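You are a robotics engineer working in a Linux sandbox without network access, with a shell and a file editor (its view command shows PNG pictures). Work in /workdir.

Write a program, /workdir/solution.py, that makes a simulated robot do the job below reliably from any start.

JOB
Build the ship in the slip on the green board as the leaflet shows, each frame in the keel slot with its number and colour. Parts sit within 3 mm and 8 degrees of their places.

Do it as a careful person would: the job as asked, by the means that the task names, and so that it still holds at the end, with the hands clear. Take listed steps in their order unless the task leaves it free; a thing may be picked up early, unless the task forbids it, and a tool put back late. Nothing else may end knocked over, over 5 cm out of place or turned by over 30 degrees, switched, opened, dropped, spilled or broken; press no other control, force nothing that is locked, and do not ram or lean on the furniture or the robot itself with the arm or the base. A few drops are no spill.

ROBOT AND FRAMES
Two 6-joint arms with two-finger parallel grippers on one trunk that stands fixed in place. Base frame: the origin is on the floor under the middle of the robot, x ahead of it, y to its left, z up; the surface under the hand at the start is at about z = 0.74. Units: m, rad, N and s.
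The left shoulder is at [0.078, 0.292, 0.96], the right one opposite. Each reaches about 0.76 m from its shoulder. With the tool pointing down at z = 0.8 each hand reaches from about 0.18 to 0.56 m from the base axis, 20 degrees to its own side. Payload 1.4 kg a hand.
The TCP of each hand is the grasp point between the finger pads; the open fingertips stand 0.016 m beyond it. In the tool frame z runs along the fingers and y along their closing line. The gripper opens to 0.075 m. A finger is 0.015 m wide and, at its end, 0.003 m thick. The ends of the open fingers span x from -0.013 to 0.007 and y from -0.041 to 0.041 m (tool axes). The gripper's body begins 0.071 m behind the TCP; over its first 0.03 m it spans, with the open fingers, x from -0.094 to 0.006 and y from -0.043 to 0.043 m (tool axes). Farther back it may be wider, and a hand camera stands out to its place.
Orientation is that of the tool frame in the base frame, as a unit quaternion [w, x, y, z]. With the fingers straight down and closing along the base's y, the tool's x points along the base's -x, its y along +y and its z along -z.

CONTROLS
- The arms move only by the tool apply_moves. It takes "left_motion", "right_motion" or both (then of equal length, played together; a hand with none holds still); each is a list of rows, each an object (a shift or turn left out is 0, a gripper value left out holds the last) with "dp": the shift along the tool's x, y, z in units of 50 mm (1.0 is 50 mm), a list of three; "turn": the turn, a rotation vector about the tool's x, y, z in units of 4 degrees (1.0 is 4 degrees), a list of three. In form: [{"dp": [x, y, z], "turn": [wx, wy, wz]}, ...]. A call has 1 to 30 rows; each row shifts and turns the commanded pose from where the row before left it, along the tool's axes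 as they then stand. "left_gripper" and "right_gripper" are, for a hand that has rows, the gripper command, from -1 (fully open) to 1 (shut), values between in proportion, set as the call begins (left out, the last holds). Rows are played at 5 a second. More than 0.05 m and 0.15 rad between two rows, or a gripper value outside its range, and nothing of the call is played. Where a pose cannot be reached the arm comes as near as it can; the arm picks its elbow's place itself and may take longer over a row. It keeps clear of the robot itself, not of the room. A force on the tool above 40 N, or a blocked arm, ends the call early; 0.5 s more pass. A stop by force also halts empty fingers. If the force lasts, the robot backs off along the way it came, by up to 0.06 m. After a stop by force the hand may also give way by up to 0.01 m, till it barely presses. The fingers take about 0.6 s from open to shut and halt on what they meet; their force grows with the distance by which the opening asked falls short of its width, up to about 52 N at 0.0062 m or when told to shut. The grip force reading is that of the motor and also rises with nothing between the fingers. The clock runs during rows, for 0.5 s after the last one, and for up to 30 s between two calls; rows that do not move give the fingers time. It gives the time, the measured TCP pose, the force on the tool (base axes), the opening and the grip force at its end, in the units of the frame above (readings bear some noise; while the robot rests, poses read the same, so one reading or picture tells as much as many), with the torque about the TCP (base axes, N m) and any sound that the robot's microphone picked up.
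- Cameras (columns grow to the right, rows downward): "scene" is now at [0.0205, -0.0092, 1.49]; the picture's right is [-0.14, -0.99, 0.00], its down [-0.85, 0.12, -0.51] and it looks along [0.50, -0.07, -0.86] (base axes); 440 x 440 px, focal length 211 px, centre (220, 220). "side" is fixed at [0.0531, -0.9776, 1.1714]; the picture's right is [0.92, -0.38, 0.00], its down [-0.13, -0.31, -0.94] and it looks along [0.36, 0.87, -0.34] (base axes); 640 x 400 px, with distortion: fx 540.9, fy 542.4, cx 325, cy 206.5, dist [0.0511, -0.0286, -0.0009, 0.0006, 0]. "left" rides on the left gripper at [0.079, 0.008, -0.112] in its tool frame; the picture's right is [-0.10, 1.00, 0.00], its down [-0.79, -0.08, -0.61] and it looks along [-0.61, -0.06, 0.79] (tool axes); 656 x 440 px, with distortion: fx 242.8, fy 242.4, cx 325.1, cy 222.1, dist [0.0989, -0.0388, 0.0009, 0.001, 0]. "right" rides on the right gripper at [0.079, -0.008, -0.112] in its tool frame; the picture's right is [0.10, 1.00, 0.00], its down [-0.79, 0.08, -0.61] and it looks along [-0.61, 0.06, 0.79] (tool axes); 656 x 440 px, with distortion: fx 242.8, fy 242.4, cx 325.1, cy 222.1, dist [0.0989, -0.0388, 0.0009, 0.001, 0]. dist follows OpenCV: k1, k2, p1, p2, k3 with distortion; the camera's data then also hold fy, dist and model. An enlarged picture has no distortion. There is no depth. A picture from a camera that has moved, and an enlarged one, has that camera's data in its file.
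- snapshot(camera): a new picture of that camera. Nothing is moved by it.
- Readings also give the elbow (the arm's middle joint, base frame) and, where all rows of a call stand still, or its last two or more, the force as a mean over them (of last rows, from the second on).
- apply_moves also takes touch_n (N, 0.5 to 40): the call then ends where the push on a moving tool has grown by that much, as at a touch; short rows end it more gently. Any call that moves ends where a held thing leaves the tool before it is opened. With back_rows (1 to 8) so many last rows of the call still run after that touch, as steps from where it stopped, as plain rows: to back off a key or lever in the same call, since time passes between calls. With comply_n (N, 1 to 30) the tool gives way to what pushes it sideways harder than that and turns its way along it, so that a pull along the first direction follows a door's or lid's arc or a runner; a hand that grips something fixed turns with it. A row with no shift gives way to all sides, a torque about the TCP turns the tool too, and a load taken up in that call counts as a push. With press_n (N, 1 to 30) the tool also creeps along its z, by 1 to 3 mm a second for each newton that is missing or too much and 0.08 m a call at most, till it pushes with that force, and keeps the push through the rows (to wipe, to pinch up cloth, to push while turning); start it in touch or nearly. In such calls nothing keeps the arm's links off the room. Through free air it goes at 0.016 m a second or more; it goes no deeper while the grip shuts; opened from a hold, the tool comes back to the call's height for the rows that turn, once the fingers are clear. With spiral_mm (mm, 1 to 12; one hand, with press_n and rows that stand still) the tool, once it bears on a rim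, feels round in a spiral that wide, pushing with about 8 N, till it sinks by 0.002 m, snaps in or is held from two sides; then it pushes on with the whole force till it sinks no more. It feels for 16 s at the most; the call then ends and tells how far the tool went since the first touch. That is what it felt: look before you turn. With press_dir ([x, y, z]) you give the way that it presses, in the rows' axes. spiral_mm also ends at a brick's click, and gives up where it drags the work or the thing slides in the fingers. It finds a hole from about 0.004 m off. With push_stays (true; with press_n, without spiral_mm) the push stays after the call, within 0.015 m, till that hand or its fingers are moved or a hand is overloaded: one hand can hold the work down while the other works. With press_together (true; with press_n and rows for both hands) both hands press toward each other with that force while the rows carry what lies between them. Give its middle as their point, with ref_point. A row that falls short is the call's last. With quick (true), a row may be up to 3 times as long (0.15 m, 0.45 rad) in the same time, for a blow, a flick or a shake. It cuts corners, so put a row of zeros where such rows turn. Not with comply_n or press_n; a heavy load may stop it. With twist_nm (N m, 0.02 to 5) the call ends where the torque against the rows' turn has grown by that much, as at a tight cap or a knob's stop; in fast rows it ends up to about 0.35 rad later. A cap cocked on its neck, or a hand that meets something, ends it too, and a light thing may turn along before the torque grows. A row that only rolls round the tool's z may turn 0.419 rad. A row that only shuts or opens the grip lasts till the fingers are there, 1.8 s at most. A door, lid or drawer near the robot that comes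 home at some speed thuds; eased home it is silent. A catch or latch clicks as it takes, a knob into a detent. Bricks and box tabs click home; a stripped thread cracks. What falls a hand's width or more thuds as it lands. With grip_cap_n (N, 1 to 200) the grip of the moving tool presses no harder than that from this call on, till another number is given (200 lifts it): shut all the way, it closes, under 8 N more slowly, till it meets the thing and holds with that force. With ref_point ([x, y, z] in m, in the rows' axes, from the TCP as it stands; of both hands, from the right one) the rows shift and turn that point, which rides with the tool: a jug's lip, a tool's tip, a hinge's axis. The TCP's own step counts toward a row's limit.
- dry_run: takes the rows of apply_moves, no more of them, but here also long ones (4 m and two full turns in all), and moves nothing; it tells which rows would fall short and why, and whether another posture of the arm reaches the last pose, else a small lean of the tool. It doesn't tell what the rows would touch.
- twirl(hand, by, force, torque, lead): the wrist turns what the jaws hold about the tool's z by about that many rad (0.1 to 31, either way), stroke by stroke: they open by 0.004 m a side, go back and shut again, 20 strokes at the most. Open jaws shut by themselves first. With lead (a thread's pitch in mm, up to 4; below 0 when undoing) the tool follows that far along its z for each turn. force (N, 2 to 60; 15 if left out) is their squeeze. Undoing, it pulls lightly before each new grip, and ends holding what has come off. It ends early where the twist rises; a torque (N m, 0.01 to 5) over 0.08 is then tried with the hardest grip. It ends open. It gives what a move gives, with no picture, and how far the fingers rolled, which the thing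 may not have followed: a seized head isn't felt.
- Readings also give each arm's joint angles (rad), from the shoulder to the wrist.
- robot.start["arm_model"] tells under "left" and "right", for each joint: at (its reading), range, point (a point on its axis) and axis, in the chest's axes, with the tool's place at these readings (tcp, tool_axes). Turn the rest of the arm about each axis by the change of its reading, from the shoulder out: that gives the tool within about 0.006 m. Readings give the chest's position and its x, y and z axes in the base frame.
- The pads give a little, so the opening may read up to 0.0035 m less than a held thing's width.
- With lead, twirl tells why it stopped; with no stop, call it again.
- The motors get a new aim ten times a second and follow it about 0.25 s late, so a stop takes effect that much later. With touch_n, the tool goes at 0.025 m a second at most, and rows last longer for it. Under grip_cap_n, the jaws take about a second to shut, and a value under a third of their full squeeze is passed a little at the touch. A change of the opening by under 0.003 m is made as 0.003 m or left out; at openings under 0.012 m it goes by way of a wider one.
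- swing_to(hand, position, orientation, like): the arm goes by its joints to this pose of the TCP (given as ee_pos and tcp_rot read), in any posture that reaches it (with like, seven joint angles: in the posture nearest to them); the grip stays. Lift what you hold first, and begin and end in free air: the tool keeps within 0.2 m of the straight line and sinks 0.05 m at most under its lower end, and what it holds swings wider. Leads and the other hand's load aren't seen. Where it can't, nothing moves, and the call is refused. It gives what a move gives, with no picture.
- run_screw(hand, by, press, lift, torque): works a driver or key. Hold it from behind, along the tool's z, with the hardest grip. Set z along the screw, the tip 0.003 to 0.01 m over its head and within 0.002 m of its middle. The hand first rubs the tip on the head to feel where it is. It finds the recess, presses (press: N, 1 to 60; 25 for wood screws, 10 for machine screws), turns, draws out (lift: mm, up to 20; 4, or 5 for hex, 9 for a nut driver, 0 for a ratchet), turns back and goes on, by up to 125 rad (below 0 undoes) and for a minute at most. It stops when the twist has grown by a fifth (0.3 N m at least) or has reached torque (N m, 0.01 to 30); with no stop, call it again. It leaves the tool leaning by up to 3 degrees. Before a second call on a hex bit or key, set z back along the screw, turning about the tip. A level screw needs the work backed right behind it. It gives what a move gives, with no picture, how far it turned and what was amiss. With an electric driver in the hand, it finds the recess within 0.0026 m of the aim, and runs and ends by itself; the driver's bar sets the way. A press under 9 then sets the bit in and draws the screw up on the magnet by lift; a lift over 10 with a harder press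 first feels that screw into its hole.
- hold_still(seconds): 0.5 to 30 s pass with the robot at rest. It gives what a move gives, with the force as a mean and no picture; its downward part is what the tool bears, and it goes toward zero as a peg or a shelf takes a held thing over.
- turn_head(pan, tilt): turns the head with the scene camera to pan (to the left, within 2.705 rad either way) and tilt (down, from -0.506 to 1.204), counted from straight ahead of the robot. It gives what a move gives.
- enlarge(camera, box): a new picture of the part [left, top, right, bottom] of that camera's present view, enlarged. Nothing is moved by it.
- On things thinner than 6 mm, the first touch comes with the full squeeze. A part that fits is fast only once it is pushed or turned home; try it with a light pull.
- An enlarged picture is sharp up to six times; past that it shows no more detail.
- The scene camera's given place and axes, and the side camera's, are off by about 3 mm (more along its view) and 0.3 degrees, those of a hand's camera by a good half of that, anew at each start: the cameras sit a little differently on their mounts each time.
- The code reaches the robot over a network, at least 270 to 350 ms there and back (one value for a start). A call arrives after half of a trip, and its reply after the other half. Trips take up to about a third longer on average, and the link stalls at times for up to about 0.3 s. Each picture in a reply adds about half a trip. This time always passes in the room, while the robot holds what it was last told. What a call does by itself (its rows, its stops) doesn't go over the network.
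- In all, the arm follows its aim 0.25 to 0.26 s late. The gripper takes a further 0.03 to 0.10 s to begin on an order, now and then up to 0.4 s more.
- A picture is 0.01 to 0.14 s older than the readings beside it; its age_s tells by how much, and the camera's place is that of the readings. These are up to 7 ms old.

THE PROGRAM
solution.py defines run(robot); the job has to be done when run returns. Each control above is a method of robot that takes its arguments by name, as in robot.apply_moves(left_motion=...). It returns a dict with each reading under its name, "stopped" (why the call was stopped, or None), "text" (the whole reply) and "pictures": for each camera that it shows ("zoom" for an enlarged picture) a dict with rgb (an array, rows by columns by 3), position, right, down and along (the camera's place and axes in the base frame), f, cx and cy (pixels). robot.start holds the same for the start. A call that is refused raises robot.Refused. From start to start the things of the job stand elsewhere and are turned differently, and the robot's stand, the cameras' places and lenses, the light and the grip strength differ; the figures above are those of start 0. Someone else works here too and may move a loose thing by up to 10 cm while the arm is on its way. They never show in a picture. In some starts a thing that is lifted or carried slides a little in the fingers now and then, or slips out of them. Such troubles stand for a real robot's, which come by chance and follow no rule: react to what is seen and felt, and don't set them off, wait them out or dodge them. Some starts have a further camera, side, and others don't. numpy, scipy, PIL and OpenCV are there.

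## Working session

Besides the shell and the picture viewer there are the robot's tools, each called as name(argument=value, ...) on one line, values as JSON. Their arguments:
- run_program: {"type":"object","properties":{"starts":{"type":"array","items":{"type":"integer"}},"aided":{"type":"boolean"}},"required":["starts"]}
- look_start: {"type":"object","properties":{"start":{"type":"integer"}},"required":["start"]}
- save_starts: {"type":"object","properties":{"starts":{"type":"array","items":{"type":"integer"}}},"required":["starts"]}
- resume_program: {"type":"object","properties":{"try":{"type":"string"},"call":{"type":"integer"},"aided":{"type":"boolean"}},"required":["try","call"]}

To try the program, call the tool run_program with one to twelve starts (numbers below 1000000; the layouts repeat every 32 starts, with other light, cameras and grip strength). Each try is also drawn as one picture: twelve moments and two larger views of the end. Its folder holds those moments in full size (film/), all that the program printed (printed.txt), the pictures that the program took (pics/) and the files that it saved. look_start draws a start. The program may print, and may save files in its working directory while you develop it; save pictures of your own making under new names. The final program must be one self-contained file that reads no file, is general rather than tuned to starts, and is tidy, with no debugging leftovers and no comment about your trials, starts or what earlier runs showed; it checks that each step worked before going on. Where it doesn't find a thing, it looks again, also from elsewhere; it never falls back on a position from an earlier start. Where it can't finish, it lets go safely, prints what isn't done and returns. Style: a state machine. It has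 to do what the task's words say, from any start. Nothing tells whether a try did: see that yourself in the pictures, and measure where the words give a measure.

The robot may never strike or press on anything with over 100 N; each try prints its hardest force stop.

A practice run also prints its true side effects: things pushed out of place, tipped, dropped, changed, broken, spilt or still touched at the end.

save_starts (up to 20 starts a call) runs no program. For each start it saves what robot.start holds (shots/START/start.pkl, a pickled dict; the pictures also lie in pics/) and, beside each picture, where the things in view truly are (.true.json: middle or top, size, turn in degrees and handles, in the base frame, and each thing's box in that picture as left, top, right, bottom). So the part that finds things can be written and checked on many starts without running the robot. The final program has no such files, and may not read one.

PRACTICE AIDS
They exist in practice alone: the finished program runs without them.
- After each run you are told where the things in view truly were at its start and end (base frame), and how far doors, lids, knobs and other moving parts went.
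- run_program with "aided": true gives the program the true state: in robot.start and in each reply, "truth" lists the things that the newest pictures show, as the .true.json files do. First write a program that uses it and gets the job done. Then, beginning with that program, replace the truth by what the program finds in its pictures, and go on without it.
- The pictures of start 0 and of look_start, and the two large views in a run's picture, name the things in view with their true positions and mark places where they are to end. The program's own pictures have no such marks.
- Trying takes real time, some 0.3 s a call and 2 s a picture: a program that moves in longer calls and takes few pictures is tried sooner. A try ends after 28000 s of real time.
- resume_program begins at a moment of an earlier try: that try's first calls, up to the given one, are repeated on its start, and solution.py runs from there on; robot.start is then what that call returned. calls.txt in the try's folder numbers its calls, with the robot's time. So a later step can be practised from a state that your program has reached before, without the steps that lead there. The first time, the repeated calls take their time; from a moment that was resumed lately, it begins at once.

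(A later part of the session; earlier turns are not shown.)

```bash
cd /workdir; cat src/80_build.py
```

```text
# ----------------------------------------------------------------------------- the state machine

class Builder:
    """Builds the ship. Each state is a method that does one step, checks it, and returns the next state."""
    MOST_FAILURES, MOST_RIGHTINGS, MOST_MISHAPS = 7, 24, 60

    def __init__(self, robot):
        self.robot = robot
        self.bench = Workbench(robot)
        self.arms = [Arm(robot, hand) for hand in HANDS]
        self.arm = self.part = self.plan = None
        self.anchor = None                  # the held part's pose in the hand; None while the hand is empty
        self.origin = None                  # the place on the board from which it was taken
        self.aim = np.zeros((2, 3))         # how far beside their places the held part's two ends are aimed
        self.fetched = []                   # parts that were brought into reach ahead of their turn
        self.uninspected = []               # parts on deck that may have been disturbed since they were last seen
        self.mishaps = self.rightings = 0

    def run(self):
        state = self.prepare
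        while state:
            try:
                state = state()
            except (Trouble, self.robot.Refused) as trouble:
                print(f"{state.__name__}: {trouble}")
                self.mishaps += 1
                state = self.recover if self.mishaps < self.MOST_MISHAPS else None
        missing = [part.name for part in self.bench.parts if not part.seated]
        print("Not done: " + ", ".join(missing) if missing else "The ship is built.")

    # --- states

    def prepare(self):
        for arm in self.arms:
            arm.swing(arm.park_pose())
            arm.set_fingers(Arm.FULL_OPENING)
            arm.parked = True
        return self.survey

    def survey(self):
        self.park(self.arms)
        self.bench.survey(self.bench.overview())
        return self.choose

    def choose(self):
        waiting = [part for part in self.bench.parts if not part.seated]
        if not waiting:
            return self.inspect
        if waiting[0].failures >= self.MOST_FAILURES:
            return self.finish
        untouched = len(waiting) == len(self.bench.parts)
        for part in waiting if untouched else waiting[:1]:
            if part.merit < SURE and part.unsearched:
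                self.part = part
                return self.comb
        early = hemmed_in(self.bench, self.arms, self.fetched) if untouched else None
        self.part = early or waiting[0]
        if not self.part.found:
            return self.seek
        self.plan = make_plan(self.bench, self.arms, self.part, early=bool(early))
        self.take(self.plan.arm)
        return self.approach if self.arm.calibrated else self.calibrate

    def calibrate(self):
        """Learns from a few looks at the board where the hand and its camera truly are."""
        arm, bench = self.arm, self.bench
        for x, y, z, yaw, lean in [(0.3, 0.14, 0.96, 0, 5), (0.32, 0.2, 0.92, -50, 5), (0.34, 0.02, 0.92, 35, 20)]:
            y = arm.side * y + 0.5 * bench.board.pose[1, 3]
            self.go(arm, pose((x, y, z), tool_turn(arm.side * yaw * DEG, lean * DEG)), Arm.FULL_OPENING)
            view, bodies = arm.view(), bench.bodies() + arm.fingers
            if not arm.calibrated:
                match_colours(view, bodies, arm.tool, arm.doubt())
            free = {arm.tool: leeway(0.004, 1 * DEG), arm.camera: leeway(0.0015, 0)}
            fit = Fit([view], bodies, bench.landmarks + arm.fingers, free, [0.01, 0.004, 0.002, 0.001], 60)
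            if fit.support(bench.landmarks)[0] > 0.42:
                arm.trust(fit.covariance(arm.tool))
                arm.calibrated = True
            else:
                fit.undo()
        if not arm.calibrated:
            raise Trouble(f"the {arm.hand} camera does not make out the board")
        return self.choose

    def approach(self):
        """Goes to just over the part and finds it in the hand's camera."""
        part, plan = self.part, self.plan
        self.go(self.arm, self.hover(), plan.width + SPARE)
        before, seen = part.pose, self.look_at_loose(0.003)
        if seen:
            part.merit = max(part.merit, SURE)
            if pose_gap(before, part.pose)[0] > 0.008:
                return self.choose
        part.tried.append(part.pose @ plan.grip)
        return self.grasp if seen else self.seek

    def grasp(self):
        arm, part, plan = self.arm, self.part, self.plan
        arm.lower(part.pose @ plan.grip)
        if not self.look_at_loose(0.0015):
            arm.lift(0.045)
            return self.seek
        goal = raised(part.pose @ plan.grip, -0.0015 * bool(part.rest))
        if pose_gap(arm.tool.pose, goal)[0] > 0.002:
            arm.lower(goal)
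        if pose_gap(arm.tool.pose, goal)[0] > 0.005:
            raise Trouble(f"the fingers do not get down to the {part.name}")
        arm.set_fingers(0)
        if not self.holds():
            raise Trouble(f"the fingers shut to {arm.width / MM:.1f} mm on the {part.name}")
        self.origin = Place(part.parent, part.local, *BOARD_WAY) if part.parent is self.bench.board else None
        part.hang_on(arm.tool)
        self.anchor = part.local = squeezed(part, plan.grip)
        self.aim = np.zeros((2, 3))
        lying = inv(plan.place.host.pose) @ part.pose
        local = part.twin(plan.place.local, lying)
        if self.depth() > 0 and pose_gap(local, lying)[1] < 20 * DEG:       # it is part of the way in already
            self.plan = plan._replace(place=plan.place._replace(local=local))
            self.look_at_load(slack=1)
            return self.work_in
        arm.lift(0.035)
        self.look_at_load(slack=1, with_place=False)
        return self.carry

    def carry(self):
        place, self.aim = self.plan.place, np.zeros((2, 3))
        self.go(self.arm, raised(self.tool_at(place.gates[0]), 0.012))
        self.look_at_load(slack=1)
        if place.host is self.bench.board and place is not self.origin:
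            if putting_costs(self.bench, self.arm, self.part, [place])[0] == np.inf:
                raise Trouble(f"the hand has no room to put down the {self.part.name}")
        return self.line_up

    def line_up(self):
        """Brings the part to just over its place."""
        gate = self.plan.place.gates[0]
        self.aim[:] = self.bias() + self.groping(0)
        for attempt in range(8):
            self.arm.lower(self.tool_at(gate))
            self.look_at_load()
            if norm((self.gaps() - self.aim)[:, :2], axis=1).max() < 0.001 + 0.0003 * attempt:
                return self.work_in
        raise Trouble(f"the {self.part.name} cannot be lined up")

    def work_in(self):
        """Lowers the part from gate to gate. Where it lands on a rim, it is lifted a little and aimed anew.

        Once its place has caught it, lifting could pull the ship apart: it is only pushed, and then let go.
        """
        arm, gates = self.arm, self.plan.place.gates
        allowed = np.array(gates[1:]) * MM + 0.003 + 0.0012 * self.part.long
        level = pushes = hops = trim = 0
        offset = self.groping(0)
        for _ in range(40):
            gaps = self.gaps() - offset
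            across = norm(gaps[:, :2], axis=1).max()
            before, level = level, 1 + (gaps[:, 2] < allowed).all(1).sum()
            if across > 0.007:
                break
            if level == len(gates) or (self.caught(hops) and level <= before and pushes >= 2):
                stepped = self.part.kind is MAST and self.plan.place.host is self.part.host
                return self.straighten if stepped else self.release
            if level > before:
                pushes = hops = 0
                arm.glide(self.pressed(level, 0, gaps), Arm.CREEP)
            elif self.caught(hops) or (level == before and not pushes and across < 0.0012):
                pushes += 1
                arm.glide(self.pressed(level, pushes, gaps), Arm.CREEP)
            else:
                pushes, hops = 0, hops + 1
                in_slot = self.part.is_frame and level > 1
                trim = np.clip(0.7 * trim - 0.4 * gaps, -0.002, 0.002) * (1, not in_slot, 0)
                offset = self.groping(hops)
                self.aim = self.bias() + offset + trim
                top = raised(self.tool_at(gates[level - 1]), 0.010 if level == 1 else 0.004)
                arm.descend(top, self.tool_at(gates[level]))
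            self.look_at_load()
        raise Trouble(f"the {self.part.name} does not go in")

    def straighten(self):
        """Pressing may have canted the ship in its slip. It is drawn upright by the mast before that is let go."""
        arm, keel = self.arm, self.bench.parts[0]
        self.aim, trim = np.zeros((2, 3)), np.zeros(3)
        for attempt in range(6):
            keel.local = keel.seat
            goal = self.tool_at((0, 0))
            miss = (goal - arm.tool.pose)[:3, 3] * (1, 1, 0)
            if attempt and norm(miss) < 0.0006 + 0.0001 * attempt:
                break
            trim = np.clip(trim + 0.8 * miss * bool(attempt), -0.004, 0.004)
            arm.glide(shifted(goal, trim), Arm.CREEP / 2)
            self.look_at_load()
        return self.release

    def release(self):
        arm, part, place = self.arm, self.part, self.plan.place
        arm.play(arm.eased())
        arm.set_fingers(self.plan.width + SPARE)
        part.hang_on(place.host)
        self.anchor, part.astray = None, False
        on_deck = [other for other in self.bench.parts if other.host.parent is self.bench.parts[0]]
        self.uninspected = [other for other in on_deck if other is not part or part.kind is MAST]
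        arm.lift(self.hover()[2, 3] - arm.tool.pose[2, 3] + 0.005)
        return self.check

    def check(self):
        """Looks whether the part is where it was meant to be put."""
        part, place = self.part, self.plan.place
        part.local = place.local
        if place.host is self.bench.board and not part.rest:                # put down aslant, it rights itself
            part.local = flat_pose(*place.local[:2, 3], 0, yaw_of(place.local))
        if not self.look_at_loose(0.0015):
            return self.seek
        if place.host is part.host:
            middle = pose(part.shape.middle)
            shift, turn = pose_gap(part.local @ middle, place.local @ middle)
            if shift > 0.0035 or turn > 7 * DEG:
                raise Trouble(f"the {part.name} sits {shift / MM:.1f} mm and {turn / DEG:.1f} degrees off")
            part.local, part.seated = part.local if part.is_frame else part.seat, True
        elif place is not self.origin and part is not next(part for part in self.bench.parts if not part.seated):
            self.fetched.append(part)
        return self.choose

    def inspect(self):
        """With the hands clear, looks whether all that stands on deck is still there, and the masts are plumb."""
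        self.park(self.arms)
        while self.uninspected:
            part = self.part = self.uninspected.pop()
            sway = self.bench.sway(part)
            if sway == np.inf:
                return self.look_closer
            if sway > 0.0025 and part.kind is MAST:
                print(f"inspect: the {part.name} leans by {sway / MM:.1f} mm")
                part.seated, self.rightings = False, self.rightings + 1
                return self.choose if self.rightings <= self.MOST_RIGHTINGS else self.finish
        return self.finish

    def look_closer(self):
        """Brings a hand's camera to a part that the head does not make out in its seat."""
        part = self.part
        part.seated = False
        arm, T = viewpoint(self.bench, [arm for arm in self.arms if arm.calibrated], part.middle)
        if not arm:
            return self.seek
        self.take(arm)
        self.go(arm, T, Arm.FULL_OPENING)
        self.plan = self.plan._replace(place=seat_of(part))
        return self.check

    def seek(self):
        """Starts the search for a part that is not where it was thought to be."""
        part = self.part
        part.hang_on(self.bench.board)
        part.merit, part.astray, part.failures = 0, True, part.failures + 1
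        return self.survey

    def comb(self):
        """Looks for the part with a hand's camera, in the next of the areas where it may be."""
        bench, part = self.bench, self.part
        arm, T = viewpoint(bench, self.arms, apply(bench.board.pose, (*part.unsearched[0][0], 0)))
        if arm:
            self.take(arm)
            if not arm.calibrated:
                return self.calibrate
        spot, half = part.unsearched.pop(0)
        if arm:
            self.go(arm, T, Arm.FULL_OPENING)
            corners = np.c_[spot + half * [(1, 1), (1, -1), (-1, 1), (-1, -1)], np.zeros(4)]
            view = arm.view(apply(bench.board.pose, corners))
            self.look([view], {})
            bench.views.append(view.keep(arm.fingers))
            bench.find(part, (spot, half))
        return self.choose

    def recover(self):
        """Brings the arm back under control after a step that went wrong."""
        part, arm = self.part, self.arm
        if part:
            part.failures += 1
        if arm is None:
            return self.prepare
        if self.anchor is not None and self.holds():
            if self.caught():
                return self.release
            arm.lift(max(self.depth(), 0) + 0.017)
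            if part.failures > self.MOST_FAILURES + 2:
                return self.let_go
            return self.carry if part.failures % 2 and part.failures < self.MOST_FAILURES else self.set_down
        dropped, self.anchor = self.anchor is not None, None
        if not arm.parked:
            arm.set_fingers(max(arm.width, self.plan.width + SPARE if self.plan else 0))
            if self.bench.relief().clearance(apply(arm.tool.pose, arm.skin(arm.width))) < 12:
                arm.lift(0.035)
        return self.seek if dropped else self.choose

    def set_down(self):
        """Gives up this grip: the part is put on the board, to be taken anew."""
        place = resting_place(self.bench, self.arm, self.part, self.plan.rest) or self.origin
        if not place:
            raise Trouble(f"there is no place to put down the {self.part.name}")
        self.plan = self.plan._replace(place=place)
        return self.carry

    def let_go(self):
        """The last resort: lowers the part until it is about to touch something, and opens the hand."""
        arm, part = self.arm, self.part
        skin, drops = np.vstack([arm.skin(arm.width), apply(part.local, part.skin)]), np.arange(0, 0.3, 0.002)
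        room = self.bench.relief(but=part).clearance(apply(raised(arm.tool.pose, -drops), skin))
        arm.glide(raised(arm.tool.pose, -drops[np.argmax(room < 0)]), 2 * Arm.CREEP)
        part.hang_on(self.bench.board)
        self.anchor = None
        arm.set_fingers(self.plan.width + SPARE)
        arm.lift(0.045)
        return self.finish

    def finish(self):
        self.park(self.arms)

    # --- moving

    def go(self, arm, T, opening=None):
        """Takes a clear way to a pose, with whatever the hand holds."""
        held = self.part if self.anchor is not None and arm is self.arm else None
        skin = arm.skin(max(arm.width, opening or 0))
        if held:
            skin = np.vstack([skin, apply(held.local, held.skin)])
        path = find_path(arm, arm.postures(T[None])[0], skin, self.bench.relief(but=held))
        arm.travel(path, 0.7 if held else 1, opening)

    def park(self, arms):
        for arm in arms:
            if not arm.parked:
                self.go(arm, arm.park_pose())
                arm.parked = True

    def take(self, arm):
        """Makes this the working arm, and gets the other out of its way."""
        self.park([other for other in self.arms if other is not arm])
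        self.arm = arm

    def hover(self):
        """The tool's pose over its grip on the part, with the fingertips clear of the part."""
        T = self.part.pose @ self.plan.grip
        top = apply(self.part.pose, self.part.skin)[:, 2].max()
        return aloft(T, top + 0.015 - apply(T, (0, 0, 0.016))[2])

    def ends(self):
        """The part's leading and trailing end as they are to lie, in the axes of its host."""
        return apply(self.plan.place.local, self.part.ends(self.plan.grip))

    def gaps(self):
        """How far the two ends are from there."""
        return apply(inv(self.plan.place.host.pose) @ self.part.pose, self.part.ends(self.plan.grip)) - self.ends()

    def depth(self):
        """How far the part is below its first gate, if it is over its place."""
        gaps = self.gaps()
        return self.plan.place.gates[0][0] * MM - gaps[:, 2].min() if norm(gaps[:, :2], axis=1).max() < 0.012 else -1

    def caught(self, misses=0):
        """Whether the place guides the part. The fingertips may stop a stubby one early, though it is well centred."""
        gaps = self.gaps()
        early = min(0.5 * misses, 2.2) * (self.part.stubby and norm(gaps[:, :2], axis=1).max() < 0.0013)
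        return self.depth() > 0 and gaps[:, 2].max() < (self.plan.place.caught + early) * MM

    def bias(self):
        """A part that touches down is shoved outward by the yielding arm, so it is aimed a little inward."""
        return 0.001 * self.arm.inward() @ self.plan.place.host.pose[:3, :3] * (1, 1, 0)

    def groping(self, misses):
        """Where to try for the way in after so many misses. A frame tends to look nearer to the camera than it is."""
        if not self.part.is_frame:
            return RNG.normal(0, np.clip(misses - 3, 0, 5) * 0.00017, 3) * (1, 1, 0)
        to_camera = (inv(self.plan.place.host.pose) @ self.arm.tool.pose)[:3, 0] * (1, 1, 0)
        return unit(to_camera) * MM * np.take([0.7, 0.7, 1.5, 2.3, 0.7, 3.2, -0.5, 2.3, 4.2, -1.7], misses, mode="wrap")

    def tool_at(self, gate):
        """The tool's pose that holds the part over its place, with its two ends at the gate's heights."""
        place, shifts = self.plan.place, self.aim + np.outer(gate, (0, 0, MM))
        return place.host.pose @ moving_ends(self.ends(), shifts) @ place.local @ inv(self.part.local)

    def pressed(self, level, pushes, gaps):
        """The tool's aim for pressing the part through a gate. It slants inward, or the part would wedge itself."""
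        gates = np.array(self.plan.place.gates) * MM
        lead = min(0.2 * np.min(gates[level - 1] - gates[level]), 0.003) * (level == len(gates) - 1)
        down = max(0.002 + 0.003 * pushes - np.max(gaps[:, 2] - gates[level]), 0)
        slant = min(lead + 0.002 * pushes, 0.005)
        return shifted(self.tool_at(gates[level] / MM), slant * self.arm.inward() - (0, 0, down))

    def holds(self):
        return max(self.plan.width - 0.007, 0.0008) < self.arm.width < self.plan.width + 0.003

    # --- looking

    def look(self, views, subjects, reach=0.0):
        """Fits the tool, and the subjects within their leeway, to the hand's view and any further ones.

        After a long move, or if the view shows too little that stands still, the hand's whole picture is added.
        """
        bench, arm = self.bench, self.arm
        steady = bench.landmarks + [part for part in bench.parts if part.seated]
        watched = steady + [part for part in subjects if part not in steady]
        free = {view.camera: leeway(0.0005, 0.03 * DEG) for view in views if view.camera is not arm.camera}
        free[bench.slip] = leeway((0.0005, 0.0005, 0), (0, 0, 0.15 * DEG))
        for host in (part for part in bench.parts if part.seated and part in (bench.parts[0], self.part.host)):
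            host.local, free[host] = host.seat, host.play()
        for wide in (False, True)[arm.fresh:]:
            reaches = [max(reach, 0.008 if wide else 0.004), 0.003, 0.0015]
            doubt = arm.doubt() * (2 if wide and not arm.fresh else 1)
            own = views[:1] + ([self.take_bearings(steady, doubt)] if wide else [])
            nodes = {arm.tool: doubt, **free, **subjects}
            fit = Fit(own + views[1:], bench.bodies() + arm.fingers, watched, nodes, reaches, 40)
            support, count = fit.support(steady, own)
            if support > (0.3 if wide else 0.45) and support * count > 40:
                arm.trust(fit.covariance(arm.tool))
                return fit
            fit.undo()
        raise Trouble(f"the {arm.hand} camera does not make out the board")

    def take_bearings(self, steady, doubt):
        """Places the tool by the hand's whole picture. The board's grid fits a cell off too, so these are tried."""
        tool, view, bodies = self.arm.tool, self.arm.view(), self.bench.bodies() + self.arm.fingers
        expected = tool.local
        results = [(0.3, expected)]
        Fit([view], bodies, steady, {tool: doubt}, [0.008, 0.003], 40)
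        for T in shifted(tool.local, GRID * MM * np.array(list(itertools.product((0, -1, 1), (0, -1, 1), [0])))):
            tool.local = T
            support = Fit([view], bodies, steady, {tool: leeway(0.001, 0.2 * DEG)}, [0.002], 1).support()[0]
            results.append((support - 2.2 * pose_gap(expected, T)[0], T))
        tool.local = max(results, key=lambda result: result[0])[1]
        return view

    def look_at_loose(self, shift):
        """Whether the part is seen where it should be; its pose is set by what is seen."""
        part, expected = self.part, self.part.local
        views = [self.arm.view(np.vstack([apply(part.pose, part.skin), apply(self.arm.tool.pose, (0, 0, 0.016))]))]
        if part.parent is self.bench.board:
            basis, scales = self.bench.resting_leeway(part, shift, np.clip(1.5 * shift / part.size, 1 * DEG, 5 * DEG)), [1]
        else:
            turn = np.clip(2 * shift / norm(part.shape.high - part.shape.low), 1.5 * DEG, 4 * DEG)
            basis, scales = part.leeway(0.7 * shift, turn, np.zeros(3)), [1, 3]
            if part.kind is HOUSE:          # seen from its end, it fits nearly as well farther along the line of sight
                scales.insert(0, 0.35)
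        results = []
        for scale in scales:
            part.local = expected
            support = self.look(views, {part: scale * basis}, max(2 + 2 * scale, 4) * shift).support([part], views)[0]
            results.append((support - 0.06 * len(results), part.local))
            if support > 0.6:
                break
        support, part.local = max(results, key=lambda result: result[0])
        return support > 0.35

    def look_at_load(self, slack=0, with_place=True):
        """Measures how the part lies in the hand and, if asked, where its place is.

        With slack, or if it is not seen where it was, it may have slid in the fingers. A long part swivels
        between the pads, which the head's camera sees better than the hand's.
        """
        arm, part, place = self.arm, self.part, self.plan.place
        if not self.holds():
            raise Trouble(f"the {part.name} has left the hand")
        points = apply(part.pose, part.skin)
        if with_place:
            points = np.vstack([points, apply(place.host.pose @ place.local, part.skin)])
        views = [arm.view(points)] + ([self.bench.head_view(points)] if part.long else [])
        results = []
        for scale in (1 + slack, 8):
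            part.local = self.anchor
            fit = self.look(views, {part: part.slippage(scale)}, scale * 0.002 + 0.004 * part.long)
            support, count = fit.support([part], views[:1])
            moved = np.abs(fit.x[fit.spans[part]]).max() * scale > 2 - part.long
            results.append((support - 0.06 * len(results), part.local, moved or slack))
            if support > 0.5 and not slack:
                break
        support, part.local, moved = max(results, key=lambda result: result[0])
        if support < 0.25 and count > 20:
            part.local = self.anchor
            raise Trouble(f"the {part.name} is not seen in the hand")
        if moved:
            self.anchor = part.local


def squeezed(part, grip):
    """The part's pose in the hand once the fingers have shut and brought it between them."""
    spot, line = apply(grip, PAD), grip[:3, 1]
    if part.round or part.kind.widths is ALL_ROUND:
        line = unit(part.local[1, :3] * (1, 1, 0))
    T = turned_about(apply(part.local, spot), np.cross(part.local[:3, :3] @ line, (0, 1, 0))) @ part.local
    return shifted(T, (0, -apply(T, spot)[1], 0))


def run(robot):
    Builder(robot).run()
```

```bash
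cd /workdir; cat src/65_bench.py src/60_find.py
```

```text
class Workbench:
    """What is known to stand on the bench, and how it is found."""
    WHOLE = np.array([-0.035, -0.03]), np.array([0.215, 0.48])     # middle and half sizes, in the board's axes
    PATCHES = np.array(list(itertools.product((-0.14, 0.07), np.linspace(-0.42, 0.38, 5))))
    PATCH = np.array([0.12, 0.12])                                 # half sizes of what a hand's camera searches at once

    def __init__(self, robot):
        self.robot = robot
        self.board = Body(board_shape(), pose())
        self.slip, self.stands = Body(slip_shape(), pose(), self.board), Body(stands_shape(), pose(), self.board)
        self.landmarks = [self.board, self.slip, self.stands]
        self.backdrop = [Body(bench_shape(), pose(), self.board), Body(SHELF, pose())]
        self.parts = kit(self.slip)
        self.head = None                    # the head's camera, once it has been fitted to the board
        self.views = []                     # the last overview, and the hands' views of the search that followed it

    def known_parts(self, but=None):
        return [part for part in self.parts if part.found and part is not but]

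    def bodies(self, but=None):
        return self.landmarks + self.backdrop + self.known_parts(but)

    def relief(self, but=None):
        return Relief(self.board.pose, self.landmarks + self.known_parts(but))

    def relief_at_turn(self, part):
        """The relief as it will be when all parts before this one are in their seats."""
        index = self.parts.index(part)
        ship = [Body(other.shape, other.final_pose) for other in self.parts[:index]]
        return Relief(self.board.pose, self.landmarks + ship + [other for other in self.parts[index + 1:] if other.found])

    def head_picture(self, box=None):
        whole = [0, 0, *self.robot.start["pictures"]["scene"]["rgb"].shape[1::-1]]
        return self.robot.enlarge(camera="scene", box=box or whole)["pictures"]["zoom"]

    def face_board(self):
        """Turns the head to the board, and places the board roughly."""
        for pan in (0, -0.6, 0.6):
            self.robot.turn_head(pan=pan, tilt=1.05)
            picture = self.head_picture()
            place, score = guess_board(View(picture, Node(camera_pose(picture))))
            if score > 0.35:
                self.board.local = place
                self.robot.turn_head(pan=float(np.arctan2(place[1, 3], 1)), tilt=1.05)
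                return
        raise Trouble("the green board is not in sight")

    def overview(self):
        """A sharp view of the whole board from the head camera, put together from enlarged pieces."""
        if self.head is None:
            self.face_board()
        picture = self.head_picture()
        camera, side = Node(camera_pose(picture)), picture["rgb"].shape[0]
        middle, half = self.WHOLE
        spots = np.c_[middle + half * RNG.uniform(-1, 1, (2000, 2)), RNG.uniform(0, 0.05, 2000)]
        uv = np.clip(View(picture, camera).project(apply(self.board.pose, spots)), 0, side - 1)
        step = int(side / 5.5)
        origin = (uv.min(0) + uv.max(0) - step * np.ceil(np.ptp(uv, axis=0) / step)) // 2
        corners = np.clip(origin + step * np.unique((uv - origin) // step, axis=0), 0, side - step).astype(int)
        view = View(joined([self.head_picture([*c.tolist(), *(c + step).tolist()]) for c in corners]), camera)
        free = {camera: leeway((0.003, 0.003, 0.005), 0.3 * DEG)}
        free[self.slip if self.head else self.board] = leeway((0.006, 0.006, 0), (0, 0, 0.5 * DEG))
        fit = Fit([view], self.bodies(), [self.board, self.slip], free, [0.015, 0.006, 0.003], 60)
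        if min(fit.support([self.board])[0], fit.support([self.slip])[0]) < 0.35:
            raise Trouble("the board and the slip do not look as they should")
        self.head = camera
        return view

    def head_view(self, points):
        return zoomed(self.robot, "scene", self.head, points, 0.16)

    def sway(self, part):
        """How far the head sees a part's middle from its place, on the ship as it stands or as it should stand."""
        keel = self.parts[0]
        keel.local, part.local = keel.seat, part.seat
        plumb = part.middle
        view = self.head_view(np.vstack([apply(part.pose, part.shape.corners), apply(part.host.pose, part.host.skin)]))
        free = {self.head: leeway(0.0005, 0.03 * DEG), keel: keel.play(), part: part.leeway(0.0003, 2 * DEG, np.zeros(3))}
        fit = Fit([view], self.bodies(), self.landmarks + self.parts, free, [0.012, 0.003, 0.0015], 80)
        if fit.support([part])[0] < 0.4:
            return np.inf
        return max(norm(part.middle - place) for place in (plumb, apply(part.host.pose @ part.seat, part.shape.middle)))

    def resting_leeway(self, part, shift, turn):
        """How a part on the board may be off; one that is astray or lies over the board's edge may also be tilted."""
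        if part.astray:
            spans = norm((part.shape.high - part.shape.low) * (1 - np.eye(3)), axis=1)
            return part.leeway(shift, np.clip(2 * shift / spans, 1 * DEG, 8 * DEG), part.shape.middle)
        outside = over_edge(apply(part.local, part.shape.corners))
        tilt = 0.3 * DEG + (outside.min() < 0.002 < outside.max() + 0.004) * min(0.005 / part.size, 7 * DEG)
        pivot = part.shape.middle
        if part.kind.stands and not part.rest:
            tilt, pivot = 1.2 * DEG, np.zeros(3)
        sink = 0.0002 + 0.0015 * (outside.max() > -0.002)
        return part.leeway((shift, shift, sink), (tilt, tilt, turn), pivot, part.pose[:3, :3].T)

    def guesses(self, part, evidence, area, fallen):
        """Yields lots of poses that the part may have, with their odds: in a stand or its seat, upright, on a side."""
        if part.kind.stands:
            poses = self.board.pose @ standing(np.c_[part.kind.stands, np.zeros(len(part.kind.stands))] * MM)
            taken = [other.pose[:3, 3] for other in self.known_parts(but=part)]
            poses = [T for T in poses if all(norm(T[:3, 3] - place) > 0.01 for place in taken)]
            yield 1.35, sorted(poses, key=lambda T: -evidence.score(part, T[None], 2000)[0])[:2]
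        if part.astray:
            yield 1.2, [part.host.pose @ part.seat]
        relief = self.relief(but=part) if part.astray and fallen else None
        for index, rest in enumerate(part.rests if fallen else part.rests[:not part.kind.stands]):
            def lay(places, count):
                poses = self.board.pose @ standing(places) @ rest
                return relief.settled(part, poses, count) if relief else poses
            yield 1 - 0.15 * bool(index), evidence.likely_poses(part, lay, 1 if index else part.kind.turns, *area)

    def find(self, part, area=WHOLE, doubtful=True):
        """Looks in the newest view for a better place for a loose part. A doubtful or fallen find counts only if asked."""
        bodies, known = self.bodies(but=part), (part.merit, part.pose)
        evidences = [Evidence(view, bodies) for view in self.views]
        if part.found and evidences[-1].shows(part):
            known = self.verify(part, part.pose, evidences, bodies)
        results = [known]
        for odds, poses in self.guesses(part, evidences[-1], area, doubtful):
            results += [(odds * merit, T) for merit, T in (self.verify(part, T, evidences, bodies) for T in poses)]
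            if max(merit for merit, _ in results) >= SURE:
                break
        best = max(results, key=lambda result: result[0])
        part.merit, T = best if best[0] >= (DOUBTFUL if doubtful else SURE) else known
        if part.kind is CASK and T[0, 2] > 0.5:         # its ends are alike, and the near one is easier to take
            T = T @ turned_about(part.shape.middle, (0, np.pi, 0))
        part.put(T, self.board)
        rays = np.array([unit(part.middle - e.view.camera.pose[:3, 3]) for e in evidences if e.shows(part)])
        if part.stubby and (rays @ rays.T > 0.87).all():    # from one side, it looks alike upright and lying
            part.merit = min(part.merit, 0.99 * SURE)
        if part.astray:
            rested = self.relief(but=part).settled(part, T[None], 2000)[0]
            if norm(apply(rested, part.shape.corners) - apply(T, part.shape.corners), axis=1).max() < 0.004:
                part.put(rested, self.board)

    def verify(self, part, T, evidences, bodies):
        """Fits the part's edges, from a guessed pose, to all views that show it; gives the fit's merit and the pose."""
        part.put(T, self.board)
        evidences = [evidence for evidence in evidences if evidence.shows(part)][-4:]
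        pieces = [e.view.around(apply(T, part.shape.corners), 40).keep(e.view.extras) for e in evidences]
        shift = np.clip(part.size / 25, 0.002, 0.006)
        free = {piece.camera: leeway(0.0006, 0) for piece in pieces[:-1]}
        free[part] = self.resting_leeway(part, shift, np.clip(0.004 / part.size, 3 * DEG, 10 * DEG))
        fit = Fit(pieces, bodies + [part], [part], free, [3 * shift, 0.003, 0.002], 30)
        support, score = fit.support()[0], max([0.1] + [e.score(part, part.pose[None], 2000)[0] for e in evidences])
        witnesses = sum(fit.support(views=[piece])[0] > 0.66 for piece in pieces)
        twins = [other for other in self.known_parts(but=part) if other.kind is part.kind]
        apart = all(norm(part.middle - twin.middle) > 0.008 for twin in twins)
        credible = apart and support > (0.42 if score > 0.1 else 0.7)
        return credible * (support + score + 0.2 * max(witnesses - 1, 0)), part.pose

    def survey(self, view):
        """Looks in the view for all parts that are not yet found for sure, the large ones first."""
        self.views = [view]
        for doubtful in (False, True):
            for part in sorted(self.parts, key=lambda part: (not part.kind.stands, -part.size)):
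                if part.merit < SURE and not part.seated:
                    self.find(part, doubtful=doubtful)
        for part in self.parts:
            last = apply(inv(self.board.pose), part.middle)[:2]
            patches = [(spot, self.PATCH) for spot in sorted(self.PATCHES, key=lambda spot: norm(spot - last))]
            part.unsearched = [(last, np.full(2, 0.5 * part.size + 0.02))] * (part.found or part.astray) + patches
# ----------------------------------------------------------------------------- finding

BOARD_LEVEL = 0.745
DOUBTFUL, SURE = 0.7, 1.2                               # merits of a find


def guess_board(view):
    """The pose of the green board to about a centimetre, and how well the picture fits it."""
    cell = 0.005
    xs, ys = np.meshgrid(np.arange(-0.1, 1, cell), np.arange(-1, 1, cell), indexing="ij")
    grid = np.dstack([xs, ys, np.full(xs.shape, BOARD_LEVEL)])
    uv = view.project(grid)
    colour = tint(view.sample(uv))
    green = (colour[..., 1] < -0.2) & (colour[..., 2] < 0.02)
    wood = (colour[..., 1] > 0.05) & (colour[..., 2] < -0.15)
    evidence = (view.inside(uv) * (green - 0.5 * wood)).astype(np.float32)
    x, y = np.ogrid[-0.235:0.2351:cell, -0.46:0.4601:cell]
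    on_board = (x > BOARD_X[0] * MM) & (x < BOARD_X[1] * MM) & (np.abs(y) < BOARD_Y[1] * MM)
    pattern = np.where(on_board, 1, -1.0 * (x < BOARD_X[1] * MM + 0.03)).astype(np.float32) / on_board.sum()
    score = cv2.filter2D(evidence, -1, pattern, borderType=cv2.BORDER_CONSTANT)
    return pose(grid[np.unravel_index(np.argmax(score), score.shape)]), score.max()


def joined(tiles):
    """One picture out of enlarged pictures that a camera took from one place."""
    f = tiles[0]["f"]
    lows = np.array([(-tile["cx"], -tile["cy"]) for tile in tiles]) * [[f / tile["f"]] for tile in tiles]
    sizes = np.array([tile["rgb"].shape[1::-1] for tile in tiles]) * [[f / tile["f"]] for tile in tiles]
    origin = lows.min(0)
    size = np.rint((lows + sizes).max(0) - origin).astype(int)
    rgb = np.zeros((size[1], size[0], 3), np.uint8)
    for tile, low in zip(tiles, lows):
        scale = f / tile["f"]
        warp = np.c_[scale * np.eye(2), low - origin + (scale - 1) / 2]
        cv2.warpAffine(tile["rgb"], warp, size.tolist(), rgb, cv2.INTER_LINEAR, cv2.BORDER_TRANSPARENT)
    return dict(tiles[0], rgb=rgb, cx=-origin[0], cy=-origin[1])


def density(stray, spread):
    spread = np.array(spread, np.float32)
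    return np.exp(-0.5 * np.sum((stray / spread) ** 2, -1)) / (15.7 * spread.prod())


class Evidence:
    """Tells where a part's colours would explain a view better than the known bodies do."""
    ODD = 0.03                                           # density of colours that nothing explains

    def __init__(self, view, bodies):
        drawing = Drawing(view, bodies)
        seen = tint(cv2.GaussianBlur(view.rgb, (0, 0), 1.0) / view.gain)
        colours = np.where(drawing.colours.any(1, keepdims=True), drawing.colours, np.float32(BENCH))
        stray, owners = seen - tint(colours)[drawing.face], drawing.owners[drawing.face]
        for index in np.flatnonzero(np.bincount(owners[owners >= 0]) > owners.size / 20):
            stray[owners == index] -= np.median(stray[::3, ::3][owners[::3, ::3] == index], 0)
        shadow = np.array([0.3, 0, 0], np.float32)
        usual = 0.7 * density(stray, (0.15, 0.06, 0.07)) + 0.3 * density(stray + shadow, (0.35, 0.1, 0.12))
        self.view = view
        self.table = np.dstack([seen, np.log(usual + self.ODD), drawing.nearness]).reshape(-1, 5)

    def look_up(self, uv):
        view = self.view
        cell = np.clip(np.rint(uv).astype(int), 0, (view.width - 1, view.height - 1))
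        return self.table[cell[..., 1] * view.width + cell[..., 0]]

    def gains(self, uv, colours):
        row = self.look_up(uv)
        gain = np.log(density(row[..., :3] - colours, (0.33, 0.11, 0.14)) + self.ODD) - row[..., 3]
        return np.clip(gain / 3, -1, 1) * self.view.inside(uv)

    def unhidden(self, seen):
        """Which of some points in the camera's axes lie in the view with no known body before them."""
        uv = self.view.pixels(seen)
        return self.view.inside(uv) & (self.look_up(uv)[..., 4] * (seen[..., 2] - 0.003) < 1)

    def shows(self, part):
        return self.unhidden(apply(inv(self.view.camera.pose) @ part.pose, part.surface)).mean() > 0.25

    def score(self, part, poses, count):
        """For each pose, the share of the part that is seen, less what is belied or runs on beyond it."""
        shape, view, pick = part.shape, self.view, RNG.permutation(len(part.faces))[:count]
        normals = shape.normals[part.faces[pick]]
        colours = tint(shape.colours[part.faces[pick]] * shade(normals @ poses[0, 2, :3])).astype(np.float32)
        T = (inv(view.camera.pose) @ poses).astype(np.float32)
        seen, middle = apply(T, part.surface[pick].astype(np.float32)), apply(T, shape.middle[None])
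        facing = np.maximum(-unit(middle) @ T[:, :3, :3] @ normals.T, 0)[:, 0]
        gains = self.gains(view.pixels(seen), colours) * self.unhidden(seen)
        angles = np.arange(12) * np.pi / 6
        ring = 0.55 * norm(shape.high - shape.low) * np.c_[np.cos(angles), np.sin(angles), np.zeros(12)]
        beyond = np.maximum(self.gains(view.pixels(middle + ring), colours.mean(0)), 0).mean(1)
        return np.sum(facing * gains, 1) / (facing.sum(1) + 1e-6) - 0.7 * beyond

    def likely_poses(self, part, lay, turns, middle, half):
        """The best few poses, apart from each other, that `lay` makes of places and yaws in a rectangle on the board."""
        size = part.size
        tries = int(np.prod(half) / min(size, 0.1) ** 2 * 4000 / np.clip(turns, 0.1 / size, 16)) + 200
        places = np.c_[middle + half * RNG.uniform(-1, 1, (tries, 2)), RNG.uniform(-np.pi, np.pi, tries)]
        lots = np.array_split(places, 1 + tries // 4000)
        places = places[np.argsort(-np.concatenate([self.score(part, lay(lot, 80), 60) for lot in lots]))[:80]]
        for wobble in (1, 0.6, 0.3):
            shifts = RNG.normal(0, wobble * np.array([size / 20, size / 20, min(0.015 / size, 0.4)]), (12, 80, 3))
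            shifts[0] = 0
            scores = self.score(part, lay((places + shifts).reshape(-1, 3), 400), 300).reshape(12, 80)
            places, scores = (places + shifts)[scores.argmax(0), np.arange(80)], scores.max(0)
        best = []
        for index in np.argsort(-scores):
            gaps = places[best] - places[index]
            if ((norm(gaps[:, :2], axis=1) > size / 4) | ((np.cos(gaps[:, 2] * turns) < 0.8) & (turns <= 4))).all():
                best.append(index)
        return lay(places[best[:5]], 2000)


def over_edge(places):
    """How far points in the board's axes lie outside the board."""
    low, high = np.array([BOARD_X, BOARD_Y]).T * MM
    return np.maximum(low - places[..., :2], places[..., :2] - high).max(-1)


def standing(places):
    """Upright poses in the board's axes for rows of x, y and yaw."""
    heights = -BOARD_THICK * MM * np.clip(over_edge(places) / 0.01, 0, 1)
    return pose(np.c_[places[:, :2], heights], rot(places[:, 2:] * (0, 0, 1)))
```

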